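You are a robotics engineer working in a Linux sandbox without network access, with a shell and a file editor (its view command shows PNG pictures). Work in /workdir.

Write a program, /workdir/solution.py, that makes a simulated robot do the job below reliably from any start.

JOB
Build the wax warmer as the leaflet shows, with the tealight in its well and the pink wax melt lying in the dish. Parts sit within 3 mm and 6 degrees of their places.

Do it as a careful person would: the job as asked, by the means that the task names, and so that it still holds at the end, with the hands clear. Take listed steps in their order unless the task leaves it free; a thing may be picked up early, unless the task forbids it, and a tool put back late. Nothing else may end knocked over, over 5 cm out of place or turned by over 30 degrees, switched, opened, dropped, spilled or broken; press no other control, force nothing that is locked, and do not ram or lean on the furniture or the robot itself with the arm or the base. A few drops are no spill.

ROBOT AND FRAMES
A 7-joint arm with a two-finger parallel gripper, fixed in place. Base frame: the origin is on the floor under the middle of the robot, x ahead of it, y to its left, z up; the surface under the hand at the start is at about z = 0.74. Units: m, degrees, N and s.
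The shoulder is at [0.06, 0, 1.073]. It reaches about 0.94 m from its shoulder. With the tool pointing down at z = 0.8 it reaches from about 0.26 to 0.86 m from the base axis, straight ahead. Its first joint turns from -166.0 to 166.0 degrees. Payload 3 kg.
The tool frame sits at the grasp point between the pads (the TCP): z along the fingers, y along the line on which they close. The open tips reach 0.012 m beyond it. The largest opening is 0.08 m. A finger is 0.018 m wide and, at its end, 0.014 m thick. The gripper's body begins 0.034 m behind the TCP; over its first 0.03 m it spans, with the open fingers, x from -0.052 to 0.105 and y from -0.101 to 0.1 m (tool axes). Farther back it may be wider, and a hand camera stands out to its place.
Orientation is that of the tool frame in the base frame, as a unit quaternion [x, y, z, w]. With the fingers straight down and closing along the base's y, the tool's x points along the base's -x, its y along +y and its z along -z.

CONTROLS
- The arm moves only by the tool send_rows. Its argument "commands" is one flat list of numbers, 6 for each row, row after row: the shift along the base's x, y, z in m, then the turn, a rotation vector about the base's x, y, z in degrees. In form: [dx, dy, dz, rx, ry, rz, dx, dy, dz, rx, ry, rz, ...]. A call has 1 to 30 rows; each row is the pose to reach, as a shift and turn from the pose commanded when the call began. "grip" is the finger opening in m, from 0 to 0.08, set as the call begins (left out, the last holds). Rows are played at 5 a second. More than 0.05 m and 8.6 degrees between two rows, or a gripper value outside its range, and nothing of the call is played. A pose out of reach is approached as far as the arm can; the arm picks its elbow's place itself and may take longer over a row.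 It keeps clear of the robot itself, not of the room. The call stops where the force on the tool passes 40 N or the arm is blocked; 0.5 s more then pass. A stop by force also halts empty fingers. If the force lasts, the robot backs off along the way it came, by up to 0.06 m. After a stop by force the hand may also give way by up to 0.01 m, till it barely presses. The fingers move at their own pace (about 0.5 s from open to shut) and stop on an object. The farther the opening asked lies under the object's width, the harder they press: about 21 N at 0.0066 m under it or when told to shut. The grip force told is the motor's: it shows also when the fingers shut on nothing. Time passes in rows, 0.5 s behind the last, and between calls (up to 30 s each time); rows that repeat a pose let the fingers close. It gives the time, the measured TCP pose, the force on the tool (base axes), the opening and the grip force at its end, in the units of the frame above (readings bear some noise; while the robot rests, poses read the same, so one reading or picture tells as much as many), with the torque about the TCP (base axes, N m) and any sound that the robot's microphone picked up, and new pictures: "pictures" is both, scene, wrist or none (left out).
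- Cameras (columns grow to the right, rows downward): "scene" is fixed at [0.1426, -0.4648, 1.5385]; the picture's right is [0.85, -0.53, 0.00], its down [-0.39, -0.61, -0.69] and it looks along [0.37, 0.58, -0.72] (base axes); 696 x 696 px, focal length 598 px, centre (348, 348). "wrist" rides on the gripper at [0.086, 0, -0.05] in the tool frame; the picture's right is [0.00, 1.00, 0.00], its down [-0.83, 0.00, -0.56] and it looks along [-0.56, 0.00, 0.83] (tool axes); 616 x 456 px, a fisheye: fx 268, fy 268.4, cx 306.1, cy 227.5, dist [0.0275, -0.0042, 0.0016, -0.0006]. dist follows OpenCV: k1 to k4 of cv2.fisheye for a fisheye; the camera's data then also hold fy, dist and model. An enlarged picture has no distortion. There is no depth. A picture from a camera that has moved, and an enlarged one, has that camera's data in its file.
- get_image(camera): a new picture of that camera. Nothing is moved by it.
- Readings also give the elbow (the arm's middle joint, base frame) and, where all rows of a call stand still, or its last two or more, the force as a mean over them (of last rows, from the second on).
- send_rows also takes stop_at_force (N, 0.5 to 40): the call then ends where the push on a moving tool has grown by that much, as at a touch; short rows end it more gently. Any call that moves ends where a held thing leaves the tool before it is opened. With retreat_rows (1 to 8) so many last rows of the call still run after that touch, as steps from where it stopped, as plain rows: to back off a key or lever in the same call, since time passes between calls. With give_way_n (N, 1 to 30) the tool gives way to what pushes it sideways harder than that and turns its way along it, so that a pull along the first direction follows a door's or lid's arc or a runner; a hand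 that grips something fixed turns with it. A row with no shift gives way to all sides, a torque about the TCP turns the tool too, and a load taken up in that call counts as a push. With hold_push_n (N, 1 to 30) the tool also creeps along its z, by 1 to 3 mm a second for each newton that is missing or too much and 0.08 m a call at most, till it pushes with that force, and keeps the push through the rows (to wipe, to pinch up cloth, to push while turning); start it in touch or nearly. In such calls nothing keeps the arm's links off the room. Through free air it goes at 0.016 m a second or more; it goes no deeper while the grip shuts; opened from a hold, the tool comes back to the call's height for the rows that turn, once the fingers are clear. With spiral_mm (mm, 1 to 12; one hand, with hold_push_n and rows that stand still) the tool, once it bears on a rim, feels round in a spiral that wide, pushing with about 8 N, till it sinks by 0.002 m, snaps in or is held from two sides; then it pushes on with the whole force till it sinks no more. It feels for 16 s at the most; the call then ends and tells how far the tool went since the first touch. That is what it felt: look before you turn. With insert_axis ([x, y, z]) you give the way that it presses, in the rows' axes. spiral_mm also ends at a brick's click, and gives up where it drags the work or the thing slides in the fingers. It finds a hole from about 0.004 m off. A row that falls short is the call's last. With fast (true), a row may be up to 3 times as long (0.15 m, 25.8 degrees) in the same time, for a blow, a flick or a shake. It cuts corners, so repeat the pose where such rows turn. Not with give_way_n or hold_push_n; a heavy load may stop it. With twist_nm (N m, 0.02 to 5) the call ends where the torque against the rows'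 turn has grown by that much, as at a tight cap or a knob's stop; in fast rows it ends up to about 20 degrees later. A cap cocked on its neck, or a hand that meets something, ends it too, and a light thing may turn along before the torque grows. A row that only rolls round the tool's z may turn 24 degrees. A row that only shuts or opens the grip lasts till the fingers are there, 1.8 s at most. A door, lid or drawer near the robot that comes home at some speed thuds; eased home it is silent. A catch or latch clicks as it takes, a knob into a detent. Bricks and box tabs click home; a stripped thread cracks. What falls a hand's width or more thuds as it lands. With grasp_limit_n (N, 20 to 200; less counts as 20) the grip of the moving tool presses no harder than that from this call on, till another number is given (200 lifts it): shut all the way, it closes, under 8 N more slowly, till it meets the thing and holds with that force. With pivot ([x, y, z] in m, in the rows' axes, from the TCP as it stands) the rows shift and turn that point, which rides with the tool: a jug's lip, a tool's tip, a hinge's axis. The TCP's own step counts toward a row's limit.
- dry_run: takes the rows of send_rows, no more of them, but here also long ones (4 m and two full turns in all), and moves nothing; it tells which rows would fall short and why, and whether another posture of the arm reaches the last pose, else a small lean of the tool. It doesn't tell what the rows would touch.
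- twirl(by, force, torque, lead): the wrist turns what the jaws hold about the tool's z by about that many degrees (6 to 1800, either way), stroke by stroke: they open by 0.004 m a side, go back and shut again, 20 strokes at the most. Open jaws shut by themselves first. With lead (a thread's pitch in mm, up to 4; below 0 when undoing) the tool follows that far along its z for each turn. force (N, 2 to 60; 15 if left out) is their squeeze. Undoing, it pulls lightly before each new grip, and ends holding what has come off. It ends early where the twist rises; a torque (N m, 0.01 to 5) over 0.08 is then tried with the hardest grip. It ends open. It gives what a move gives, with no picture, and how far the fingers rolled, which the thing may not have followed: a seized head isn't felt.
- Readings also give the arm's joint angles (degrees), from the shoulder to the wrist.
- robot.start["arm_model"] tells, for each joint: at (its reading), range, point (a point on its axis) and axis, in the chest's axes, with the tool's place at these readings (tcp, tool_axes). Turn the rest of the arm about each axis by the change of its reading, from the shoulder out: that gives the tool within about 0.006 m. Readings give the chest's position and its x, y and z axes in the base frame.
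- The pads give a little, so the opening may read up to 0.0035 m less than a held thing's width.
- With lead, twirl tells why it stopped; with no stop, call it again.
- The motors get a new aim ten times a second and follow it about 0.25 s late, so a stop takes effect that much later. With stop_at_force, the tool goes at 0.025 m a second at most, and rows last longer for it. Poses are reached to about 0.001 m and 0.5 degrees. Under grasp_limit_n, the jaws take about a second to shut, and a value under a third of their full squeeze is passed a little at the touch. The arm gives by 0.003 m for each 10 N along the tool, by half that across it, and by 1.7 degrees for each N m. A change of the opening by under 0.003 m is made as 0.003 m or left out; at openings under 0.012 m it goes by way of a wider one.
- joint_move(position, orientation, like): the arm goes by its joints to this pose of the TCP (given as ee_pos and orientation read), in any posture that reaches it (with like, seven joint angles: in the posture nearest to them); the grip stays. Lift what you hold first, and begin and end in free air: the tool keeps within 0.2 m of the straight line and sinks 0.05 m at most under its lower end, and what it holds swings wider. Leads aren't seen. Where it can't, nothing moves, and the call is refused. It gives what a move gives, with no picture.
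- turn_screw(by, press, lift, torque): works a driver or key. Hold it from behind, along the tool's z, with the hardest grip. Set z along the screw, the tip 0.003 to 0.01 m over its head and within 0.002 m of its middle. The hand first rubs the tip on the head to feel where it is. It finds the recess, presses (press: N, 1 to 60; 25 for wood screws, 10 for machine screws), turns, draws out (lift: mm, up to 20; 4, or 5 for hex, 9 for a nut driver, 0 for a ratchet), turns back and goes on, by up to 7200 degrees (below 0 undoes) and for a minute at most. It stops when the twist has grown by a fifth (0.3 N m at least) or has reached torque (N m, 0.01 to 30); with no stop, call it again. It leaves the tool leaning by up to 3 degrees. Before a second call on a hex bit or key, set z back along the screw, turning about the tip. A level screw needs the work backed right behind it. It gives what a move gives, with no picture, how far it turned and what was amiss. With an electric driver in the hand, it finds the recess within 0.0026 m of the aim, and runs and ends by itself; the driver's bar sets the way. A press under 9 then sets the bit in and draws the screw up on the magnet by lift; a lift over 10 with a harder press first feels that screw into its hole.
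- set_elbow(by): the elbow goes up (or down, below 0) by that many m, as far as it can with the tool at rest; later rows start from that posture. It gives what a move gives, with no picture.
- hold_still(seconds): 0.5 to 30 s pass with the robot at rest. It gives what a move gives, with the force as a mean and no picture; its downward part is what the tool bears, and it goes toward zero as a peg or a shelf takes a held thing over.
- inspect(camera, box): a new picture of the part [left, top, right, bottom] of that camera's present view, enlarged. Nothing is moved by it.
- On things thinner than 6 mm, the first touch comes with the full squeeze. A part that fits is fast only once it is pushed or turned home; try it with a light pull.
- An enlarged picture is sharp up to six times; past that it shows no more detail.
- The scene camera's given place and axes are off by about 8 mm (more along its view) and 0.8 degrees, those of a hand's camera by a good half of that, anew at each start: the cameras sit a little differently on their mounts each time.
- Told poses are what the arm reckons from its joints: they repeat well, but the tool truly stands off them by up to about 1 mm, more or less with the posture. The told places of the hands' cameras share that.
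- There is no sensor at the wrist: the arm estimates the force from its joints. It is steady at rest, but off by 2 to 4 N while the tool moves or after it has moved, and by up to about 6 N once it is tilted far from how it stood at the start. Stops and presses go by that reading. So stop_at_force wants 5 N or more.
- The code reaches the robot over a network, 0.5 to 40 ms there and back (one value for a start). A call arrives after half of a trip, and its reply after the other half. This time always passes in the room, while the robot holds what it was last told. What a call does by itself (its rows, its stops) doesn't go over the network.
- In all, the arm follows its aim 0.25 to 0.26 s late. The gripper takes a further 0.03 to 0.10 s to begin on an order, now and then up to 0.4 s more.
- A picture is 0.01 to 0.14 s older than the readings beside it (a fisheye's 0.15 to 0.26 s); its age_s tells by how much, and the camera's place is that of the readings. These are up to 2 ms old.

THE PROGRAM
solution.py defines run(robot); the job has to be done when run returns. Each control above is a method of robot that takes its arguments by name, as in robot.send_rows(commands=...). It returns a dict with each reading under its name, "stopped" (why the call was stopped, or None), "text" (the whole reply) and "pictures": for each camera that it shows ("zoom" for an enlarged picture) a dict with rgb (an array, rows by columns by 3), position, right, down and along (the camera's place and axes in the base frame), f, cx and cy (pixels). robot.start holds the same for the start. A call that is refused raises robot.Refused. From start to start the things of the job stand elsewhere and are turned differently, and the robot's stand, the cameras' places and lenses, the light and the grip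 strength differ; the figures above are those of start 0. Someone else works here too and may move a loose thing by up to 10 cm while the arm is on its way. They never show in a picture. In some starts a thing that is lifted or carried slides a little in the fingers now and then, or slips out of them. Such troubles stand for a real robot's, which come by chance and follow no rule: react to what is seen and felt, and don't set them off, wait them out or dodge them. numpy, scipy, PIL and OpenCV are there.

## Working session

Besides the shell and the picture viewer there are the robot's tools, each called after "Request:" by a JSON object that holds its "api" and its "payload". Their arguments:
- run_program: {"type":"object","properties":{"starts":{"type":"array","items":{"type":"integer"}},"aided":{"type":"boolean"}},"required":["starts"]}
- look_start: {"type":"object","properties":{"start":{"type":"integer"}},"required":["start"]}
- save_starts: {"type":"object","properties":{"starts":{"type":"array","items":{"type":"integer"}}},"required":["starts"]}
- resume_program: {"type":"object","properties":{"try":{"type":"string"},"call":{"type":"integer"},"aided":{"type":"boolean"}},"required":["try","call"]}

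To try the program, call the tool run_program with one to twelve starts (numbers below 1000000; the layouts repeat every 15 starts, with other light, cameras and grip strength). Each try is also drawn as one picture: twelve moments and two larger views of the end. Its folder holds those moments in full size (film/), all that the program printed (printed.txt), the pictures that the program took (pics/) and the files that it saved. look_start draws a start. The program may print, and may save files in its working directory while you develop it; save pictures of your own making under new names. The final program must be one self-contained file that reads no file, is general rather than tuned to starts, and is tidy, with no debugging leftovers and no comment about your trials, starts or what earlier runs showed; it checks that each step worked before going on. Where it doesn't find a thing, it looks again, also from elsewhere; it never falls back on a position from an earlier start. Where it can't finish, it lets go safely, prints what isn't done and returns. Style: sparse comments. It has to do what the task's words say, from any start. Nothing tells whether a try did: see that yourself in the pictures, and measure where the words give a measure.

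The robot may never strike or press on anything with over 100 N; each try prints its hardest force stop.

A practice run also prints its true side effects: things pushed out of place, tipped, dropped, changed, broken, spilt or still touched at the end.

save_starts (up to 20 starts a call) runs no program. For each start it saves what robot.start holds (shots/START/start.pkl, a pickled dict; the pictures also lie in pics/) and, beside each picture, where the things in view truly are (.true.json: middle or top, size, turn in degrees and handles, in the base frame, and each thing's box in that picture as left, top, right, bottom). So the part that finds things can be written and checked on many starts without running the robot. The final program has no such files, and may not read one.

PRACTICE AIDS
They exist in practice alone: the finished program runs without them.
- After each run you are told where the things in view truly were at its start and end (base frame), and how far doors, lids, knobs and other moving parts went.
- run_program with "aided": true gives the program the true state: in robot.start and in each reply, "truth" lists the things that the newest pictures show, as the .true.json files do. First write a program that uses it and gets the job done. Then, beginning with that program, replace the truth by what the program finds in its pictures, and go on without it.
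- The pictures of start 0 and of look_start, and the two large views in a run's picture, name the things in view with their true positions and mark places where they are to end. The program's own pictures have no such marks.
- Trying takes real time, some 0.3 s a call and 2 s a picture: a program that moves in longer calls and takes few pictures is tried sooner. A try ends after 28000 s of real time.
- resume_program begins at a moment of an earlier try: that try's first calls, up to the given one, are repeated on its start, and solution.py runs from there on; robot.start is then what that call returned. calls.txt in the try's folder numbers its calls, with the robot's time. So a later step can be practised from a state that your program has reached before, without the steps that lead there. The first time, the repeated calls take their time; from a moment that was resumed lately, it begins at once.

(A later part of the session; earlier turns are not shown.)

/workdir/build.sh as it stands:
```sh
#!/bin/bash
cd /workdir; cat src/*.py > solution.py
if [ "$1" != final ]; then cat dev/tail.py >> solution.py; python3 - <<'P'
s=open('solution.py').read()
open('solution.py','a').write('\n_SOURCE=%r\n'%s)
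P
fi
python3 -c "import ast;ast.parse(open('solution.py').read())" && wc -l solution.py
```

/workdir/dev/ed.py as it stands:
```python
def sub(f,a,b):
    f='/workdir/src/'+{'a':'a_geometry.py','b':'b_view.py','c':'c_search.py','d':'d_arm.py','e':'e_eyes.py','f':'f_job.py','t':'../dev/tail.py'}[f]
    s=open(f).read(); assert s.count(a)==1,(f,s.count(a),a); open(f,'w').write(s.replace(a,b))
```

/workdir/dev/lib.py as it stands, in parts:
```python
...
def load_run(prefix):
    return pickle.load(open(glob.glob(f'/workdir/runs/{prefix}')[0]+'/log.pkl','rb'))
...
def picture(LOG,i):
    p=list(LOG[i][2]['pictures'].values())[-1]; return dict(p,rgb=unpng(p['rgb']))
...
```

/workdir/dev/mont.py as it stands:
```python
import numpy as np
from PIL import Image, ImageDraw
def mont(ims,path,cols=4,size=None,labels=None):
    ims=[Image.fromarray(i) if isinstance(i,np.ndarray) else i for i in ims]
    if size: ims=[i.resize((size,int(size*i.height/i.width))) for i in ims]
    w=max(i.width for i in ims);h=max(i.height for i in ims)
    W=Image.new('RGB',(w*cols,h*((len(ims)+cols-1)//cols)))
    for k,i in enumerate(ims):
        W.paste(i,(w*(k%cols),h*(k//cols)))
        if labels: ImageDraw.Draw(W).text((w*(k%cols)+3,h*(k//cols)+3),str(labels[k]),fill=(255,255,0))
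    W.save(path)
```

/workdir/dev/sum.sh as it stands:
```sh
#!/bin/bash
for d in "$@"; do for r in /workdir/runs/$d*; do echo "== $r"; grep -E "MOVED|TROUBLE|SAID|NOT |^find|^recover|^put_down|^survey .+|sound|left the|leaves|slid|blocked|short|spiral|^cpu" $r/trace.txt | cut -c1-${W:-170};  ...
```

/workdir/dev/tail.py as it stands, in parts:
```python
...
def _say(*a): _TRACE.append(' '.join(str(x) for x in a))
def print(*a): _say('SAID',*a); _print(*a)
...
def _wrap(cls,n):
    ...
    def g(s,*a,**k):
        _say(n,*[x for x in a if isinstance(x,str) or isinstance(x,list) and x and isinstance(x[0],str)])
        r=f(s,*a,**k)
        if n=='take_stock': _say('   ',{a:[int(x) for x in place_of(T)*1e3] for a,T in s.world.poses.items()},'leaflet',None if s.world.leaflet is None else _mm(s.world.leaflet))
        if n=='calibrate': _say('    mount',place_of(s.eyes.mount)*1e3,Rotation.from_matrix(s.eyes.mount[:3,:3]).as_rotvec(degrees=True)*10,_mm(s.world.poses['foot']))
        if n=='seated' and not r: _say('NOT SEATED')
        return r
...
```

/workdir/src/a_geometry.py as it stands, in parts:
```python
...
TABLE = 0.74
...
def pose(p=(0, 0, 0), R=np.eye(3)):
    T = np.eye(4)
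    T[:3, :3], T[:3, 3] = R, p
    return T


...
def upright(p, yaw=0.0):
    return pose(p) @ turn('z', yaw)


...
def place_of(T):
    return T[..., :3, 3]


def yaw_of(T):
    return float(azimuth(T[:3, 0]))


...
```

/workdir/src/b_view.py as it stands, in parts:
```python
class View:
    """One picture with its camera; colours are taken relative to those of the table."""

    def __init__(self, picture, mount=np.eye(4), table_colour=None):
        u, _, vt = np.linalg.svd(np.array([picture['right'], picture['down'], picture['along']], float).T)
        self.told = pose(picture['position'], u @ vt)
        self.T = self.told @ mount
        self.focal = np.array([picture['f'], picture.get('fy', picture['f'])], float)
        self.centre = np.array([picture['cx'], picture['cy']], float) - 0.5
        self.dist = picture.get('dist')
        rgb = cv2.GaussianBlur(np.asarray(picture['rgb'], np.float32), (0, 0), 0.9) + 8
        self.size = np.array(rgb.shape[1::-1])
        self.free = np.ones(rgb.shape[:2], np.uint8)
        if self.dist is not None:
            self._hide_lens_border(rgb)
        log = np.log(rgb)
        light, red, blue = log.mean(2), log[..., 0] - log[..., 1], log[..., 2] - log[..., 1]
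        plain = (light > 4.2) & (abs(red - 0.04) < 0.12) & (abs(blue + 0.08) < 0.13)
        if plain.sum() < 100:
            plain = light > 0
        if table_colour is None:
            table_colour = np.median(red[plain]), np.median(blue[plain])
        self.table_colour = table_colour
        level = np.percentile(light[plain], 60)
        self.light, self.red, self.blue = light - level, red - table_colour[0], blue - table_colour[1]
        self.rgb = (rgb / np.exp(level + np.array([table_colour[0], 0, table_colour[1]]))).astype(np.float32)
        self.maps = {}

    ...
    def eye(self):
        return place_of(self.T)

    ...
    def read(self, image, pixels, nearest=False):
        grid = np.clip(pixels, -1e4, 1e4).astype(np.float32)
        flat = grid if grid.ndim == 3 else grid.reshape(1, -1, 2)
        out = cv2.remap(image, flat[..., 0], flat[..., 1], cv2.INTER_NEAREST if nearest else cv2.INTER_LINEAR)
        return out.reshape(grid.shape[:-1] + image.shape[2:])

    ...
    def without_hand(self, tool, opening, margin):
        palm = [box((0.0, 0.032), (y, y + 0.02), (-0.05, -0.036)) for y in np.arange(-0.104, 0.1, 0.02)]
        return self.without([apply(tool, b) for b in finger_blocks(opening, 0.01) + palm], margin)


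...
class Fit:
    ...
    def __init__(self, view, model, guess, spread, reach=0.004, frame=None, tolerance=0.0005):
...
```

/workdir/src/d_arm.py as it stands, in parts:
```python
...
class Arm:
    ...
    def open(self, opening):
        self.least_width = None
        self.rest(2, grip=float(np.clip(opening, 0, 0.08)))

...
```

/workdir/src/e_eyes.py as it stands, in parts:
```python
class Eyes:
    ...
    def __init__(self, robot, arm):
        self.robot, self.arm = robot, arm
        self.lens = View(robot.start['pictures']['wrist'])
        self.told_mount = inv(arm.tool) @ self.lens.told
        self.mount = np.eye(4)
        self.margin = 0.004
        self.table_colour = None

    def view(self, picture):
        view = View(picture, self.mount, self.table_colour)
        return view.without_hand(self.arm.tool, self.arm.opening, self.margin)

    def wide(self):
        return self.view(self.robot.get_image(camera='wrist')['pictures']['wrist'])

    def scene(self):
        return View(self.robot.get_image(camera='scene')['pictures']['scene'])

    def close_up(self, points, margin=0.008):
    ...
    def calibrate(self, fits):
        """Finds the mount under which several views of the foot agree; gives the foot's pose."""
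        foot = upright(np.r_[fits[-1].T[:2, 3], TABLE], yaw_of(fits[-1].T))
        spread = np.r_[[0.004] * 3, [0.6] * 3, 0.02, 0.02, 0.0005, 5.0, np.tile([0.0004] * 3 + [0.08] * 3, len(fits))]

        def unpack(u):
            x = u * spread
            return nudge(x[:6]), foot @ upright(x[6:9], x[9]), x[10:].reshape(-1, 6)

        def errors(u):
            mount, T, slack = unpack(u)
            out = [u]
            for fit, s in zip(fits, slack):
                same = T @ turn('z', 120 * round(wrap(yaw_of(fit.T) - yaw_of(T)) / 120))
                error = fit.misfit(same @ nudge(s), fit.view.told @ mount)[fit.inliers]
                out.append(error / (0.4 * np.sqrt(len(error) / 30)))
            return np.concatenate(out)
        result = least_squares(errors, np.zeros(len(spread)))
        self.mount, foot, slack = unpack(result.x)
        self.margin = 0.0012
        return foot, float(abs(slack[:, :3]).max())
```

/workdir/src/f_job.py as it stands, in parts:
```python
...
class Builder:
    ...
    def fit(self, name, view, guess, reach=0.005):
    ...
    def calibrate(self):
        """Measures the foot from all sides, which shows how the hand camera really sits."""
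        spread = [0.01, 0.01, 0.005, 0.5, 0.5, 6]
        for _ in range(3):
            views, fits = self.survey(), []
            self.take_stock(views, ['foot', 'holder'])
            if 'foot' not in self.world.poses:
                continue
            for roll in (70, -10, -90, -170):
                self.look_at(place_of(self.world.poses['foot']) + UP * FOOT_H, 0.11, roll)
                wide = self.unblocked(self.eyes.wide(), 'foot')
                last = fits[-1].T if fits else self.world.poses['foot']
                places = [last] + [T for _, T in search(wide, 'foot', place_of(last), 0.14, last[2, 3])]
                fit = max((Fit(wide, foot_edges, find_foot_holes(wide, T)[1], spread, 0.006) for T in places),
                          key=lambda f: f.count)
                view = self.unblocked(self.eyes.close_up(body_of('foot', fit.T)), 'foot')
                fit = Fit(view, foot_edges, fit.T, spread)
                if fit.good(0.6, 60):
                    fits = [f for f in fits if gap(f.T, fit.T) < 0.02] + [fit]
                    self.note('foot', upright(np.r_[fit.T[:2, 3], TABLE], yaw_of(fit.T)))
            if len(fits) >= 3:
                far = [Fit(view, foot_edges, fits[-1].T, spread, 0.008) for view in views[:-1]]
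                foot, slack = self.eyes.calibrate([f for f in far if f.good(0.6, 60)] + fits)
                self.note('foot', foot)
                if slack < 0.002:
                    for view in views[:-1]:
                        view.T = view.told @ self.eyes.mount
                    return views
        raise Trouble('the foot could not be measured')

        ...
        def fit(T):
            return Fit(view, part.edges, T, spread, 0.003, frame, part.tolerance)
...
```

```bash
cd /workdir; cat > /tmp/t.py <<'E'
exec(open('/workdir/dev/lib.py').read())
np.set_printoptions(precision=2)
for s in range(6):
    LOG,F=load_run('009_start%d'%s)
    def tool(r): return pose(r['ee_pos'],Rotation.from_quat(r['orientation']).as_matrix())
    A=[];b=[];cs=[];ps=[]
    for c,(n,k,r) in enumerate(LOG):
        if 'ee_pos' in r: T=tool(r); lc=c
        for a,p in r['pictures'].items():
            if a!='scene' and c-lc<=1:
                A.append(np.c_[T[:3,:3],np.eye(3)]); b.append(np.array(p['position'])-place_of(T)); cs.append(c); ps.append(place_of(T))
    A=np.array(A);b=np.array(b)
    x=np.linalg.lstsq(np.vstack([A.reshape(-1,6),np.c_[np.zeros((3,3)),np.eye(3)*.1]]),np.r_[b.ravel(),0,0,0],rcond=None)[0]; r=(b-A@x)*1e3
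    x0=np.linalg.lstsq(A.reshape(-1,6)[:,:3],b.ravel(),rcond=None)[0]; r0=(b-A[:,:,:3]@x0)*1e3
    print(s,x*1e3,'rms',r.std(0),'max',abs(r).max(0),' no e rms',r0.std(0))
    if s in(0,3):
        for c,p,q in list(zip(cs,ps,r0))[::3]: print('   ',c,p,q)
E
python3 /tmp/t.py
```

```text
0 [ 86.22  -0.03 -50.84   0.83   0.31  -0.65] rms [0.16 0.17 0.16] max [0.39 0.4  0.51]  no e rms [0.38 0.34 0.15]
    0 [0.28 0.35 1.01] [ 0.26  0.57 -0.01]
    7 [ 0.44 -0.08  1.03] [ 0.12  0.76 -0.04]
    15 [0.61 0.12 0.87] [ 0.72 -0.25 -0.02]
    25 [0.43 0.14 1.03] [ 0.26  0.55 -0.11]
    32 [0.61 0.13 0.87] [ 0.22 -0.1   0.12]
    43 [0.4  0.25 0.84] [0.26 0.01 0.01]
    54 [0.61 0.13 0.79] [0.39 0.15 0.08]
    65 [0.61 0.27 0.85] [ 0.22 -0.01  0.35]
    81 [0.65 0.1  0.88] [ 0.3  -0.02 -0.28]
    92 [0.61 0.17 0.85] [ 0.77 -0.21  0.07]
    104 [0.61 0.35 0.89] [ 0.15 -0.02 -0.03]
    115 [0.57 0.11 0.84] [-0.01 -0.1   0.08]
1 [ 86.33   0.09 -49.71   0.97   0.07   0.42] rms [0.15 0.11 0.14] max [0.34 0.24 0.35]  no e rms [0.38 0.36 0.14]
2 [ 86.19   0.06 -50.31   0.13   0.82  -0.2 ] rms [0.14 0.17 0.15] max [0.44 0.45 0.42]  no e rms [0.36 0.27 0.18]
3 [ 86.17   0.05 -50.12  -0.78   0.74  -0.1 ] rms [0.15 0.16 0.18] max [0.38 0.41 0.39]  no e rms [0.4  0.42 0.17]
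    0 [ 0.54 -0.    0.99] [-0.51  0.41 -0.11]
    7 [ 0.39 -0.22  1.03] [-0.71  0.05  0.12]
    15 [0.57 0.19 0.87] [ 0.05  1.36 -0.31]
    25 [0.68 0.49 0.78] [-0.26  0.31 -0.32]
    41 [0.57 0.19 0.82] [ 0.12  0.7  -0.1 ]
    52 [0.61 0.18 0.85] [-0.28  0.34 -0.24]
    64 [0.5  0.39 0.89] [-0.23  0.35 -0.1 ]
    75 [0.56 0.24 0.83] [-0.54 -0.31  0.07]
    86 [0.53 0.43 0.85] [ 0.02  0.36 -0.07]
    102 [0.53 0.16 0.88] [-0.1   0.32 -0.29]
    109 [ 0.65 -0.    0.78] [0.1  0.9  0.05]
    120 [0.6  0.16 0.87] [-0.07  0.52 -0.06]
    132 [ 0.58 -0.23  0.85] [-0.76 -0.15 -0.12]
    140 [ 0.55 -0.22  0.85] [-0.84 -0.12  0.12]
    151 [0.55 0.15 0.89] [-0.81 -0.37 -0.31]
    163 [0.65 0.32 0.84] [-0.39  0.4   0.4 ]
    174 [0.57 0.19 0.88] [-0.21 -0.01 -0.09]
4 [ 86.25  -0.02 -50.56  -0.08  -0.69  -0.38] rms [0.18 0.15 0.15] max [0.41 0.31 0.4 ]  no e rms [0.32 0.27 0.16]
5 [ 86.22   0.01 -50.65   0.17   0.84  -0.47] rms [0.15 0.14 0.16] max [0.44 0.42 0.36]  no e rms [0.32 0.3  0.15]
```

```bash
cd /workdir; cat > /tmp/e.py <<'E'
exec(open('dev/ed.py').read())
sub('e', '''        self.mount = np.eye(4)
        self.margin = 0.004
        self.table_colour = None

    def view(self, picture):
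        view = View(picture, self.mount, self.table_colour)
        return view.without_hand(self.arm.tool, self.arm.opening, self.margin)
''', '''        self.mount = np.eye(4)
        self.offset = np.zeros(3)
        self.margin = 0.004
        self.table_colour = None

    def view(self, picture):
        view = View(picture, self.table_colour)
        view.tool = self.arm.tool
        self.correct(view)
        return view.without_hand(view.tool, self.arm.opening, self.margin)

    def correct(self, view):
        view.T = pose(-self.offset) @ view.told @ self.mount
''')
sub('e', '''        foot = upright(np.r_[fits[-1].T[:2, 3], TABLE], yaw_of(fits[-1].T))
''', '''        tools = np.array([fit.view.tool for fit in fits])
        terms = np.vstack([np.c_[T[:3, :3], np.eye(3, 2)] for T in tools])
        levers = np.array([place_of(fit.view.told) for fit in fits]) - place_of(tools)
        self.offset[:2] = np.linalg.lstsq(terms, levers.ravel(), rcond=None)[0][3:]
        foot = upright(np.r_[fits[-1].T[:2, 3], TABLE], yaw_of(fits[-1].T))
''')
sub('e', "fit.view.told @ mount)[fit.inliers]", "pose(-self.offset) @ fit.view.told @ mount)[fit.inliers]")
sub('b', "def __init__(self, picture, mount=np.eye(4), table_colour=None):", "def __init__(self, picture, table_colour=None):")
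sub('b', '''        self.told = pose(picture['position'], u @ vt)
        self.T = self.told @ mount
''', '''        self.T = self.told = pose(picture['position'], u @ vt)
''')
sub('f', "view.T = view.told @ self.eyes.mount", "self.eyes.correct(view)")
sub('t', "_say('    mount',", "_say('    offset',s.eyes.offset*1e3,'mount',")
E
python3 /tmp/e.py && ./build.sh; grep -n "\.mount" src/*.py
```

```text
1502 solution.py
src/e_eyes.py:9:        self.mount = np.eye(4)
src/e_eyes.py:21:        view.T = pose(-self.offset) @ view.told @ self.mount
src/e_eyes.py:30:        camera = self.arm.tool @ self.told_mount @ self.mount
src/e_eyes.py:64:        self.mount, foot, slack = unpack(result.x)
```

Request:
{"api": "run_program", "payload": {"starts": [6,8,9,10,11,12,13,14], "aided": true}}

```text
start 6: the program ran to its end; ended at 169 s after 128 calls; force stops 0; side effects: none; picture: runs/010_start6/film.png
truly, at the start (base frame, m): warmer foot middle [0.625, 0.192, 0.751], turned 163.0 degrees; brass post middle [0.676, 0.411, 0.788], turned -124.0 degrees; brass post middle [0.651, 0.373, 0.788], turned -124.0 degrees; brass post middle [0.626, 0.336, 0.788], turned -124.0 degrees; tealight middle [0.75, 0.323, 0.748], turned 99.0 degrees; dish ring middle [0.536, -0.002, 0.755], turned -66.0 degrees; wax dish middle [0.823, -0.183, 0.755], turned 25.0 degrees; wax melt middle [0.428, 0.32, 0.748], turned -114.0 degrees; post holder middle [0.651, 0.373, 0.751], turned -124.0 degrees
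truly, at the end (base frame, m): warmer foot middle [0.625, 0.19, 0.751], turned 162.0 degrees; brass post middle [0.61, 0.147, 0.789], turned -86.0 degrees; tealight middle [0.625, 0.19, 0.764], turned -2.0 degrees; dish ring middle [0.536, -0.002, 0.755], turned -66.0 degrees; wax dish middle [0.823, -0.183, 0.755], turned 25.0 degrees; wax melt middle [0.428, 0.32, 0.748], turned -114.0 degrees; ring rest middle [0.536, -0.002, 0.746], turned -86.0 degrees; post holder middle [0.651, 0.373, 0.751], turned -124.0 degrees; leaflet middle [0.919, 0.248, 0.873], turned -95.0 degrees
Trouble the ring would not stay in one place

start 8: the program ran to its end; ended at 233 s after 170 calls; force stops 0; side effects: none; picture: runs/010_start8/film.png
truly, at the start (base frame, m): warmer foot middle [0.48, 0.004, 0.751], turned 44.0 degrees; brass post middle [0.634, 0.159, 0.788], turned -64.0 degrees; brass post middle [0.653, 0.118, 0.788], turned -64.0 degrees; brass post middle [0.673, 0.078, 0.788], turned -64.0 degrees; tealight middle [0.715, -0.026, 0.748], turned -81.0 degrees; dish ring middle [0.611, -0.209, 0.755], turned -97.0 degrees; wax dish middle [0.535, -0.347, 0.755], turned 122.0 degrees; wax melt middle [0.639, 0.253, 0.748], turned 75.0 degrees; post holder middle [0.653, 0.118, 0.751], turned -64.0 degrees; ring rest middle [0.611, -0.209, 0.746], turned -117.0 degrees
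truly, at the end (base frame, m): warmer foot middle [0.48, 0.004, 0.751], turned 44.0 degrees; brass post middle [0.448, 0.037, 0.789], turned -104.0 degrees; brass post middle [0.467, -0.04, 0.789], turned -45.0 degrees; brass post middle [0.525, 0.015, 0.789], turned -44.0 degrees; tealight middle [0.48, 0.004, 0.764], turned -73.0 degrees; dish ring middle [0.48, 0.004, 0.827], turned -76.0 degrees; wax dish middle [0.481, 0.005, 0.836], turned 153.0 degrees; wax melt middle [0.481, 0.005, 0.841], turned 35.0 degrees; post holder middle [0.653, 0.118, 0.751], turned -64.0 degrees; ring rest middle [0.604, -0.204, 0.746], turned -117.0 degrees

start 9: the program ran to its end; ended at 196 s after 163 calls; force stops 0; side effects: warmer ring is still touched; picture: runs/010_start9/film.png
truly, at the start (base frame, m): warmer foot middle [0.399, 0.541, 0.751], turned -136.0 degrees; brass post middle [0.286, 0.746, 0.788], turned -30.0 degrees; brass post middle [0.325, 0.724, 0.788], turned -30.0 degrees; brass post middle [0.363, 0.701, 0.788], turned -30.0 degrees; tealight middle [0.268, 0.572, 0.748], turned -37.0 degrees; dish ring middle [0.535, 0.419, 0.755], turned 4.0 degrees; wax dish middle [0.69, 0.328, 0.755], turned -98.0 degrees; wax melt middle [0.454, 0.737, 0.748], turned 11.0 degrees
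truly, at the end (base frame, m): warmer foot middle [0.399, 0.541, 0.751], turned -136.0 degrees; brass post middle [0.354, 0.529, 0.789], turned -71.0 degrees; brass post middle [0.431, 0.507, 0.789], turned -70.0 degrees; brass post middle [0.411, 0.585, 0.789], turned -70.0 degrees; tealight middle [0.399, 0.54, 0.764], turned -7.0 degrees; dish ring middle [0.361, 0.562, 0.88], turned 80.0 degrees; wax dish middle [0.69, 0.328, 0.755], turned -98.0 degrees; wax melt middle [0.454, 0.737, 0.748], turned 11.0 degrees; ring rest middle [0.535, 0.419, 0.746], turned -16.0 degrees; post holder middle [0.325, 0.724, 0.751], turned -30.0 degrees; leaflet middle [0.588, 0.815, 0.873], turned -43.0 degrees
Trouble the ring could not be lined up

start 10: the program ran to its end; ended at 249 s after 182 calls; force stops 0; side effects: none; picture: runs/010_start10/film.png
truly, at the start (base frame, m): warmer foot middle [0.391, 0.4, 0.751], turned 38.0 degrees; brass post middle [0.351, 0.671, 0.788], turned -46.0 degrees; brass post middle [0.382, 0.639, 0.788], turned -46.0 degrees; brass post middle [0.413, 0.606, 0.788], turned -46.0 degrees; tealight middle [0.42, 0.752, 0.748], turned 104.0 degrees; dish ring middle [0.551, 0.306, 0.755], turned -28.0 degrees; wax dish middle [0.692, 0.21, 0.755], turned -153.0 degrees; wax melt middle [0.489, 0.461, 0.748], turned 66.0 degrees; ring rest middle [0.551, 0.306, 0.746], turned -48.0 degrees
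truly, at the end (base frame, m): warmer foot middle [0.392, 0.399, 0.751], turned 35.0 degrees; brass post middle [0.373, 0.357, 0.789], turned -56.0 degrees; brass post middle [0.438, 0.403, 0.789], turned -67.0 degrees; tealight middle [0.392, 0.398, 0.764], turned -48.0 degrees; dish ring middle [0.393, 0.398, 0.827], turned 35.0 degrees; wax dish middle [0.393, 0.399, 0.835], turned -133.0 degrees; wax melt middle [0.395, 0.397, 0.841], turned -44.0 degrees; ring rest middle [0.551, 0.306, 0.746], turned -48.0 degrees; post holder middle [0.382, 0.639, 0.751], turned -46.0 degrees; leaflet middle [0.692, 0.636, 0.873], turned -24.0 degrees

start 11: the program ran to its end; ended at 225 s after 165 calls; force stops 0; side effects: none; picture: runs/010_start11/film.png
truly, at the start (base frame, m): warmer foot middle [0.469, 0.46, 0.751], turned -60.0 degrees; brass post middle [0.467, 0.631, 0.788], turned -44.0 degrees; brass post middle [0.5, 0.6, 0.788], turned -44.0 degrees; brass post middle [0.532, 0.569, 0.788], turned -44.0 degrees; tealight middle [0.412, 0.786, 0.748], turned -116.0 degrees; dish ring middle [0.62, 0.36, 0.755], turned -42.0 degrees; wax dish middle [0.605, 0.142, 0.755], turned 140.0 degrees; wax melt middle [0.296, 0.423, 0.748], turned -3.0 degrees
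truly, at the end (base frame, m): warmer foot middle [0.47, 0.46, 0.751], turned -61.0 degrees; brass post middle [0.469, 0.414, 0.789], turned -5.0 degrees; brass post middle [0.43, 0.485, 0.79], turned -94.0 degrees; tealight middle [0.47, 0.46, 0.764], turned -16.0 degrees; dish ring middle [0.47, 0.461, 0.827], turned -61.0 degrees; wax dish middle [0.47, 0.461, 0.836], turned -168.0 degrees; wax melt middle [0.47, 0.46, 0.842], turned -20.0 degrees; post holder middle [0.5, 0.6, 0.751], turned -44.0 degrees; ring rest middle [0.62, 0.36, 0.746], turned -62.0 degrees; leaflet middle [0.709, 0.654, 0.873], turned -32.0 degrees

start 12: the program ran to its end; ended at 176 s after 124 calls; force stops 0; side effects: warmer ring is still touched; picture: runs/010_start12/film.png
truly, at the start (base frame, m): warmer foot middle [0.447, 0.557, 0.751], turned -50.0 degrees; brass post middle [0.194, 0.696, 0.788], turned -28.0 degrees; brass post middle [0.234, 0.674, 0.788], turned -28.0 degrees; brass post middle [0.273, 0.653, 0.788], turned -28.0 degrees; tealight middle [0.291, 0.791, 0.748], turned -128.0 degrees; dish ring middle [0.528, 0.35, 0.755], turned -33.0 degrees; wax dish middle [0.737, 0.375, 0.755], turned -35.0 degrees; wax melt middle [0.348, 0.675, 0.748], turned 25.0 degrees; ring rest middle [0.528, 0.35, 0.746], turned -53.0 degrees; post holder middle [0.234, 0.674, 0.751], turned -28.0 degrees
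truly, at the end (base frame, m): warmer foot middle [0.447, 0.557, 0.751], turned -50.0 degrees; brass post middle [0.455, 0.512, 0.789], turned -19.0 degrees; brass post middle [0.404, 0.573, 0.789], turned -88.0 degrees; brass post middle [0.483, 0.586, 0.79], turned -79.0 degrees; tealight middle [0.447, 0.557, 0.764], turned 52.0 degrees; dish ring middle [0.447, 0.558, 0.835], turned 67.0 degrees; wax dish middle [0.737, 0.375, 0.755], turned -35.0 degrees; wax melt middle [0.348, 0.675, 0.748], turned 25.0 degrees; post holder middle [0.234, 0.675, 0.751], turned -29.0 degrees; ring rest middle [0.526, 0.346, 0.746], turned -52.0 degrees; leaflet middle [0.656, 0.74, 0.873], turned -56.0 degrees
Trouble the ring did not go in

start 13: the program ran to its end; ended at 220 s after 164 calls; force stops 0; side effects: none; picture: runs/010_start13/film.png
truly, at the start (base frame, m): warmer foot middle [0.626, 0.04, 0.751], turned 165.0 degrees; brass post middle [0.614, 0.291, 0.788], turned -91.0 degrees; brass post middle [0.612, 0.246, 0.788], turned -91.0 degrees; brass post middle [0.611, 0.201, 0.788], turned -91.0 degrees; tealight middle [0.461, 0.01, 0.748], turned -69.0 degrees; dish ring middle [0.525, -0.142, 0.755], turned -85.0 degrees; wax dish middle [0.62, -0.327, 0.755], turned -166.0 degrees; wax melt middle [0.531, 0.176, 0.748], turned -170.0 degrees; ring rest middle [0.525, -0.142, 0.746], turned -105.0 degrees
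truly, at the end (base frame, m): warmer foot middle [0.626, 0.04, 0.751], turned 165.0 degrees; brass post middle [0.594, 0.073, 0.789], turned -132.0 degrees; brass post middle [0.614, -0.004, 0.789], turned -131.0 degrees; brass post middle [0.671, 0.052, 0.789], turned -132.0 degrees; tealight middle [0.626, 0.041, 0.764], turned -69.0 degrees; dish ring middle [0.626, 0.04, 0.827], turned -76.0 degrees; wax dish middle [0.627, 0.041, 0.836], turned -136.0 degrees; wax melt middle [0.627, 0.041, 0.841], turned -160.0 degrees; leaflet middle [0.84, -0.04, 0.873], turned -85.0 degrees; post holder middle [0.612, 0.246, 0.751], turned -91.0 degrees; ring rest middle [0.52, -0.14, 0.746], turned -107.0 degrees

start 14: the program ran to its end; ended at 222 s after 164 calls; force stops 0; side effects: warmer dish is still touched; picture: runs/010_start14/film.png
truly, at the start (base frame, m): warmer foot middle [0.55, 0.093, 0.751], turned 47.0 degrees; brass post middle [0.554, 0.351, 0.788], turned -72.0 degrees; brass post middle [0.568, 0.308, 0.788], turned -72.0 degrees; brass post middle [0.582, 0.266, 0.788], turned -72.0 degrees; tealight middle [0.733, 0.116, 0.748], turned 39.0 degrees; dish ring middle [0.677, -0.133, 0.755], turned -99.0 degrees; wax dish middle [0.837, -0.219, 0.755], turned 2.0 degrees; wax melt middle [0.752, 0.214, 0.748], turned -68.0 degrees; post holder middle [0.568, 0.308, 0.751], turned -72.0 degrees
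truly, at the end (base frame, m): warmer foot middle [0.55, 0.093, 0.751], turned 47.0 degrees; brass post middle [0.517, 0.124, 0.79], turned -112.0 degrees; brass post middle [0.539, 0.048, 0.79], turned -122.0 degrees; brass post middle [0.595, 0.105, 0.79], turned -112.0 degrees; tealight middle [0.55, 0.093, 0.764], turned 40.0 degrees; dish ring middle [0.551, 0.093, 0.83], turned -75.0 degrees; wax dish middle [0.637, 0.088, 0.895], turned 56.0 degrees; ring rest middle [0.672, -0.128, 0.746], turned -122.0 degrees; leaflet middle [0.924, 0.119, 0.873], turned -91.0 degrees; post holder middle [0.568, 0.308, 0.751], turned -72.0 degrees
Trouble the ring was not found
```

```bash
cd /workdir; dev/sum.sh 010; echo; sed -n '/^pick post2/,$p' runs/010_start6/trace.txt | cut -c1-200 | head -90
```

```text
== /workdir/runs/010_start10
  #62 t99 rows3 {'hold_push_n': 8, 'spiral_mm': 3} [435.8 400.8 807.8] F [-0.7  0.1  0.4] w11.9 the tool went since the first touch: [-0.0006, -0.0053, -0.0009] | stopped
NOT SEATED
find foot
  MOVED wax dish [0.394, 0.399, 0.852] [0.393, 0.399, 0.835] -133.0 -133.0 0
cpu 25 calls 183
== /workdir/runs/010_start11
  MOVED wax dish [0.47, 0.461, 0.853] [0.47, 0.462, 0.836] -168.0 -168.0 0
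cpu 22 calls 166
== /workdir/runs/010_start12
  MOVED ring rest [0.528, 0.35, 0.746] [0.526, 0.346, 0.746] -53.0 -52.0 0
TROUBLE the ring did not go in
SAID Trouble the ring did not go in
cpu 21 calls 125
== /workdir/runs/010_start13
  MOVED ring rest [0.525, -0.142, 0.746] [0.52, -0.14, 0.746] -105.0 -107.0 0
  MOVED wax dish [0.628, 0.041, 0.852] [0.627, 0.041, 0.836] -136.0 -136.0 0
cpu 23 calls 165
== /workdir/runs/010_start14
  MOVED ring rest [0.677, -0.133, 0.746] [0.672, -0.128, 0.746] -119.0 -122.0 0
NOT SEATED
find ring
TROUBLE the ring was not found
SAID Trouble the ring was not found
cpu 24 calls 165
== /workdir/runs/010_start6
  #97 t140 rows3 {'hold_push_n': 8, 'spiral_mm': 3} [609.6 145.8 808.7] F [-2.9 -1.5  1.7] w11.8 the tool went since the first touch: [-0.0024, -0.0027, -0.0002] | stoppe
NOT SEATED
TROUBLE the ring would not stay in one place
SAID Trouble the ring would not stay in one place
cpu 23 calls 129
== /workdir/runs/010_start8
  MOVED tealight [0.715, -0.026, 0.748] [0.68, -0.082, 0.748] -81.0 -83.0 0
  MOVED ring rest [0.611, -0.209, 0.746] [0.604, -0.204, 0.746] -117.0 -117.0 0
  MOVED wax dish [0.481, 0.004, 0.852] [0.481, 0.004, 0.836] 153.0 154.0 0
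cpu 23 calls 171
== /workdir/runs/010_start9
  #78 t118 rows3 {'hold_push_n': 8, 'spiral_mm': 3} [431.8 508.  808.5] F [-0.7 -1.7  1.4] w12.1 the tool went since the first touch: [0.0006, 0.0011, -0.0149] | stopped 
  #99 t146 rows3 {'hold_push_n': 8, 'spiral_mm': 3} [354.6 530.3 809.2] F [-1.4  0.2  2.6] w11.9 the tool went since the first touch: [0.0, 0.0001, -0.0137] | stopped in 
find foot
find foot
find foot
find foot
find foot
TROUBLE the ring could not be lined up
SAID Trouble the ring could not be lined up
cpu 27 calls 164

pick post2
  #60 t87 rows2 {'grip': 0.034} [670.2 202.1 876.8] F [-1.4 -0.3  0.2] w33.9 
  #61 t89 rows8  [651.9 373.5 887.3] F [-0.2 -0.3  0. ] w33.9 
    fit51 @62 fit holder zoom q1.00 e1.00 n119 [651.5 373.3 739.9] lean 0.0 yaw 56 d[-0.  -0.1 -0. ] ERR[ 0.5  0.3 -0.1] tilt0
  #63 t91 rows6  [651.9 373.4 851.1] F [-1.5 -0.5  0.6] w33.9 
    fit52 @64 fit holder zoom q1.00 e1.00 n118 [651.6 373.3 739.9] lean 0.0 yaw 56 d[ 0.1 -0.  -0.1] ERR[ 0.6  0.3 -0.1] tilt0
  #65 t92 rows3  [651.9 373.4 851.2] F [-1.6 -0.5  0.6] w33.9 
  #66 t94 rows7 {'stop_at_force': 7.0} [652.  373.6 807.4] F [-0.4 -1.   1.3] w33.9 
  #67 t96 rows4 {'grip': 0.0} [652.1 373.6 807.5] F [-0.4 -1.   1.2] w11.5 
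  #68 t98 rows8  [652.  373.5 832.7] F [-1.5  0.   0.3] w11.8 
place post2
  #69 t101 rows14  [593.  226.1 853.9] F [-0.9 -0.5  0.2] w11.8 
    fit53 @70 fit foot zoom q0.96 e0.97 n108 [625.3 192.5 740.1] lean 0.0 yaw 13 d[0.4 0.3 0.2] ERR[0.3 0.5 0.1] tilt0
    fit54 @71 measure_load post wide q0.97 e0.92 n112 [594.4 226.3 792.1] lean 0.6 yaw 57 inhand d[-1.6 -0.2 -0.3] r[ 0.2 -0.7 -0.5] ERR[ 1.   0.3 -0.4] tilt0 TRUE[-0.  -0.1 -0.7]
  #72 t104 rows7  [594.3 226.1 831.9] F [-0.9 -0.8 -0.3] w11.8 
    fit55 @73 fit foot zoom q0.96 e0.98 n87 [625.1 192.5 740.1] lean 0.1 yaw 13 d[-0.2  0.   0. ] ERR[0.1 0.5 0.1] tilt0
    fit56 @74 measure_load post wide q0.97 e0.90 n113 [595.1 226.4 769.9] lean 0.2 yaw 57 inhand d[-1.   0.1 -0.1] r[ 0.1 -0.1 -0.6] ERR[ 1.   0.5 -0.6] tilt0 TRUE[ 0.3  0.  -0.7]
    fit57 @74 measure_load post wide q0.97 e0.90 n114 [595.  226.4 769.9] lean 0.2 yaw 57 inhand d[ 1.1  0.1 -1.1] r[ 0.1  1.8 -0.6] ERR[ 1.   0.5 -0.6] tilt0 TRUE[ 0.8  0.  -1.7]
    fit58 @74 measure_load post wide q0.97 e0.90 n114 [595.1 226.4 769.9] lean 0.2 yaw 57 inhand d[ 3.1  0.1 -1. ] r[ 0.1  3.7 -0.6] ERR[ 0.9  0.5 -0.6] tilt0 TRUE[ 1.4  0.  -1.6]
    fit59 @74 measure_load post wide q0.97 e0.90 n114 [595.1 226.4 770. ] lean 0.2 yaw 57 inhand d[ 1.1  0.1 -2.1] r[ 0.1  1.8 -0.6] ERR[ 1.   0.5 -0.5] tilt0 TRUE[ 0.8  0.  -2.7]
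  #75 t105 rows3  [594.1 226.1 828.4] F [-0.6  0.5  1.3] w11.8 
  #76 t107 rows5 {'stop_at_force': 7.0} [594.2 225.9 808.5] F [-1.4  0.9  0.9] w11.8 stopped in row 5: force
  #77 t108 rows2 {'grip': 0.03} [594.2 225.8 808.5] F [-1.2  0.7  0.8] w29.7 
  #78 t110 rows9  [593.7 225.7 877.6] F [-1.  -0.9  0.1] w29.7 
seated post2
    fit60 @79 seated post zoom q1.00 e1.00 n156 [594.2 226.1 745.2] lean 0.9 yaw -0 d[ 0.5 -0.1 -1.9] ERR[ 0.9  0.2 -1.3] tilt0
pick post3
  #80 t112 rows2 {'grip': 0.034} [593.6 225.7 877.6] F [-1.1 -1.   0.1] w33.9 
  #81 t114 rows9  [676.6 410.6 888.1] F [-1.5 -0.7  0.6] w33.9 
    fit61 @82 fit holder zoom q1.00 e1.00 n128 [651.4 373.3 739.8] lean 0.0 yaw 56 d[-0.2  0.1 -0. ] ERR[ 0.4  0.3 -0.2] tilt0
  #83 t116 rows6  [676.2 410.4 850.8] F [-0.3 -0.2  1.6] w33.9 
    fit62 @84 fit holder wide q0.99 e0.99 n128 [651.6 373.  739.7] lean 0.0 yaw 56 d[ 0.3 -0.3 -0.2] ERR[ 0.7  0.  -0.3] tilt0
  #85 t117 rows3  [676.2 410.4 850.9] F [-0.3 -0.1  1.6] w33.9 
  #86 t120 rows7 {'stop_at_force': 7.0} [676.8 410.4 808.4] F [-1.3 -0.1  1.3] w33.9 
  #87 t121 rows4 {'grip': 0.0} [676.8 410.3 808.2] F [-1.4 -0.4  1.2] w11.8 
  #88 t123 rows8  [676.7 410.5 833. ] F [-0.4 -0.5 -0.8] w11.8 
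place post3
  #89 t127 rows18  [611.6 149.2 854.4] F [-1.9 -0.3  0.9] w11.8 
    fit63 @90 fit foot zoom q0.86 e0.89 n60 [624.  193.2 739.7] lean 0.1 yaw 13 d[-1.1  0.8 -0.4] ERR[-0.9  1.2 -0.3] tilt0
    fit64 @90 fit foot zoom q0.87 e0.90 n61 [624.1 193.3 739.6] lean 0.1 yaw 13 d[-3.9 -0.8 -0.1] ERR[-0.9  1.3 -0.4] tilt0
    fit65 @90 fit foot zoom q0.87 e0.90 n61 [624.1 193.3 739.6] lean 0.1 yaw 13 d[ 0.9 -3.8 -0.1] ERR[-0.9  1.3 -0.4] tilt0
    fit66 @90 fit foot zoom q0.87 e0.90 n61 [624.1 193.3 739.6] lean 0.1 yaw 13 d[ 3.9  1.  -0.1] ERR[-0.9  1.3 -0.4] tilt0
    fit67 @90 fit foot zoom q0.87 e0.90 n61 [624.1 193.3 739.6] lean 0.1 yaw 13 d[-0.9  4.  -0.1] ERR[-0.9  1.3 -0.4] tilt0
    fit68 @91 measure_load post wide q1.00 e1.00 n117 [612.9 150.5 791.8] lean 0.9 yaw 97 inhand d[-1.6 -0.4  0.4] r[ 0.1 -0.8 -0.6] ERR[ 0.5  1.  -0.7] tilt0 TRUE[ 0.  -0.4 -0.3]
  #92 t130 rows7  [611.2 149.3 832.1] F [-1.5  0.1  0.3] w11.8 
    fit69 @93 fit foot zoom q0.92 e0.95 n47 [625.  192.5 739.9] lean 0.1 yaw 13 d[ 1.  -0.7  0.2] ERR[ 0.   0.5 -0.1] tilt0
    fit70 @93 fit foot zoom q0.92 e0.95 n47 [625.  192.5 740. ] lean 0.1 yaw 13 d[-3.9 -0.9  0. ] ERR[ 0.   0.5 -0. ] tilt0
    fit71 @93 fit foot zoom q0.92 e0.95 n47 [625.  192.5 740. ] lean 0.1 yaw 13 d[ 0.9 -3.9  0. ] ERR[ 0.   0.5 -0. ] tilt0
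    fit72 @93 fit foot zoom q0.92 e0.95 n47 [625.  192.5 740. ] lean 0.1 yaw 13 d[3.9 0.9 0. ] ERR[ 0.   0.5 -0. ] tilt0
    fit73 @93 fit foot zoom q0.92 e0.95 n47 [625.  192.5 740. ] lean 0.1 yaw 13 d[-0.9  3.9  0. ] ERR[ 0.   0.5 -0. ] tilt0
    fit74 @94 measure_load post wide q1.00 e1.00 n117 [612.1 150.6 769.6] lean 0.7 yaw 97 inhand d[-1.5 -0.   0.4] r[ 0.1 -0.6 -0.7] ERR[ 0.7  1.2 -0.9] tilt0 TRUE[ 0.4  0.  -0.6]
  #95 t131 rows3  [612.1 148.6 828.4] F [-1.2 -0.7 -0.3] w11.8 
  #96 t132 rows5 {'stop_at_force': 7.0} [612.  148.7 822.9] F [-1.9 -0.4  0. ] w11.8 stopped in row 3: force
  #97 t140 rows3 {'hold_push_n': 8, 'spiral_mm': 3} [609.6 145.8 808.7] F [-2.9 -1.5  1.7] w11.8 the tool went since the first touch: [-0.0024, -0.0027, -0.0002] | stopped in row 3: it sank and bears 
  #98 t141 rows2 {'grip': 0.03} [610.5 146.5 809.1] F [-1.4 -1.1  1.5] w29.7 
  #99 t143 rows9  [610.2 146.4 877.5] F [-0.8 -0.6  0.2] w29.7 
seated post3
    fit75 @100 seated post zoom q0.99 e1.00 n154 [610.9 147.8 743.6] lean 1.4 yaw 0 d[-0.6 -0.7 -3.3] ERR[ 1.5  1.7 -2.9] tilt0
NOT SEATED
pick ring
  #101 t144 rows2 {'grip': 0.044} [610.2 146.4 877.5] F [-0.9 -0.7  0.3] w43.7 
  #102 t147 rows9  [574.3 -25.8 845.4] F [-0.5 -0.1  1.2] w43.7 
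    fit76 @103 fit ring zoom q0.90 e0.87 n165 [535.5  -1.6 751.9] lean 0.1 yaw 2 d[ 0.6  2.4 -0.1] ERR[-0.5  0.4 -0.1] tilt0
    fit77 @103 fit ring zoom q0.93 e0.94 n226 [535.5  -1.6 751.9] lean 0.1 yaw 24 d[ 0. -0. -0.] ERR[-0.5  0.4 -0.1] tilt0
  #104 t149 rows7  [580.1  -8.4 837.4] F [-0.6 -0.5  1.1] w43.7 
    fit78 @105 fit ring zoom q0.89 e0.87 n163 [535.4  -1.8 752.1] lean 0.1 yaw 27 d[-0.2 -0.2  0.2] ERR[-0.6  0.2  0.1] tilt0
    fit79 @105 fit ring zoom q0.93 e0.94 n225 [535.3  -1.8 752.1] lean 0.2 yaw 24 d[-0.  0. -0.] ERR[-0.7  0.2  0.1] tilt0
    fit80 @105 fit ring zoom q0.89 e0.87 n163 [535.4  -1.8 752.1] lean 0.2 yaw 27 d[-3.6 -1.7  0. ] ERR[-0.6  0.2  0.1] tilt0
    fit81 @105 fit ring zoom q0.93 e0.94 n225 [535.3  -1.8 752.1] lean 0.2 yaw 24 d[-0.  0. -0.] ERR[-0.7  0.2  0.1] tilt0
    fit82 @105 fit ring zoom q0.91 e0.89 n166 [535.4  -1.8 752.1] lean 0.2 yaw 27 d[ 1.7 -3.6  0. ] ERR[-0.6  0.2  0.1] tilt0
    fit83 @105 fit ring zoom q0.93 e0.94 n225 [535.3  -1.8 752.1] lean 0.2 yaw 24 d[-0.  0. -0.] ERR[-0.7  0.2  0.1] tilt0
    fit84 @105 fit ring zoom q0.90 e0.88 n164 [535.4  -1.8 752.1] lean 0.1 yaw 27 d[3.7 1.7 0. ] ERR[-0.6  0.2  0.1] tilt0
    fit85 @105 fit ring zoom q0.93 e0.94 n225 [535.3  -1.8 752.1] lean 0.2 yaw 24 d[-0.  0. -0.] ERR[-0.6  0.2  0.1] tilt0
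    fit86 @105 fit ring zoom q0.90 e0.88 n165 [535.4  -1.8 752.1] lean 0.2 yaw 26 d[-1.6  3.6  0. ] ERR[-0.6  0.2  0.1] tilt0
    fit87 @105 fit ring zoom q0.93 e0.94 n225 [535.3  -1.8 752.1] lean 0.2 yaw 24 d[-0.  0. -0.] ERR[-0.7  0.2  0.1] tilt0
  #106 t152 rows7  [580.1  -8.5 779. ] F [-0.8 -1.5  1.5] w43.7 
    fit88 @107 fit ring wide q0.52 e0.29 n82 [535.6  -4.  751.9] lean 1.6 yaw 27 d[ 0.2 -2.2 -0.2] ERR[-0.4 -2.1 -0.1] tilt0
    fit89 @107 fit ring wide q0.44 e0.28 n97 [535.3  -4.  751.8] lean 1.8 yaw 24 d[-0.2  0.  -0.1] ERR[-0.7 -2.  -0.2] tilt0
    fit90 @107 fit ring wide q0.51 e0.28 n80 [538.2  -5.3 752.8] lean 1.9 yaw 22 d[-0.8 -3.   0.9] ERR[ 2.3 -3.4  0.8] tilt0
    fit91 @107 fit ring wide q0.44 e0.30 n96 [538.2  -5.3 752.9] lean 1.7 yaw 27 d[0.  0.1 0.1] ERR[ 2.3 -3.3  0.9] tilt0
    fit92 @107 fit ring wide q0.52 e0.30 n82 [535.6  -3.9 751.7] lean 1.9 yaw 27 d[ 1.9 -3.6 -0.2] ERR[-0.4 -2.  -0.3] tilt0
    fit93 @107 fit ring wide q0.44 e0.28 n97 [535.4  -3.9 751.8] lean 1.7 yaw 25 d[-0.2 -0.   0.1] ERR[-0.6 -2.  -0.2] tilt0
    fit94 @107 fit ring wide q0.41 e0.23 n65 [535.4  -7.  752.5] lean 2.6 yaw 25 d[ 3.7 -1.4  0.8] ERR[-0.7 -5.2  0.5] tilt0
    fit95 @107 fit ring wide q0.37 e0.23 n81 [535.4  -5.8 752.1] lean 2.4 yaw 19 d[ 0.   1.3 -0.4] ERR[-0.6 -3.9  0.1] tilt0
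    fit96 @107 fit ring wide q0.47 e0.25 n74 [537.8  -5.3 752.5] lean 2.0 yaw 22 d[0.8 2.3 0.8] ERR[ 1.9 -3.4  0.5] tilt0
    fit97 @107 fit ring wide q0.42 e0.27 n92 [538.1  -5.1 752.7] lean 1.9 yaw 26 d[0.3 0.1 0.2] ERR[ 2.2 -3.2  0.7] tilt0
  #109 t153 rows4  [579.6  -8.4 837.3] F [-1.  -0.4  1.6] w43.7 
    fit98 @110 fit ring zoom q0.91 e0.88 n167 [535.4  -1.9 751.9] lean 0.1 yaw 27 d[ 0.1 -0.1 -0.1] ERR[-0.6  0.1 -0.1] tilt0
    fit99 @110 fit ring zoom q0.94 e0.94 n228 [535.4  -1.8 751.9] lean 0.1 yaw 24 d[-0.  0. -0.] ERR[-0.6  0.2 -0.1] tilt0
  #111 t156 rows7  [580.1  -8.8 778.2] F [-1.1 -0.5  2.1] w43.7 
```

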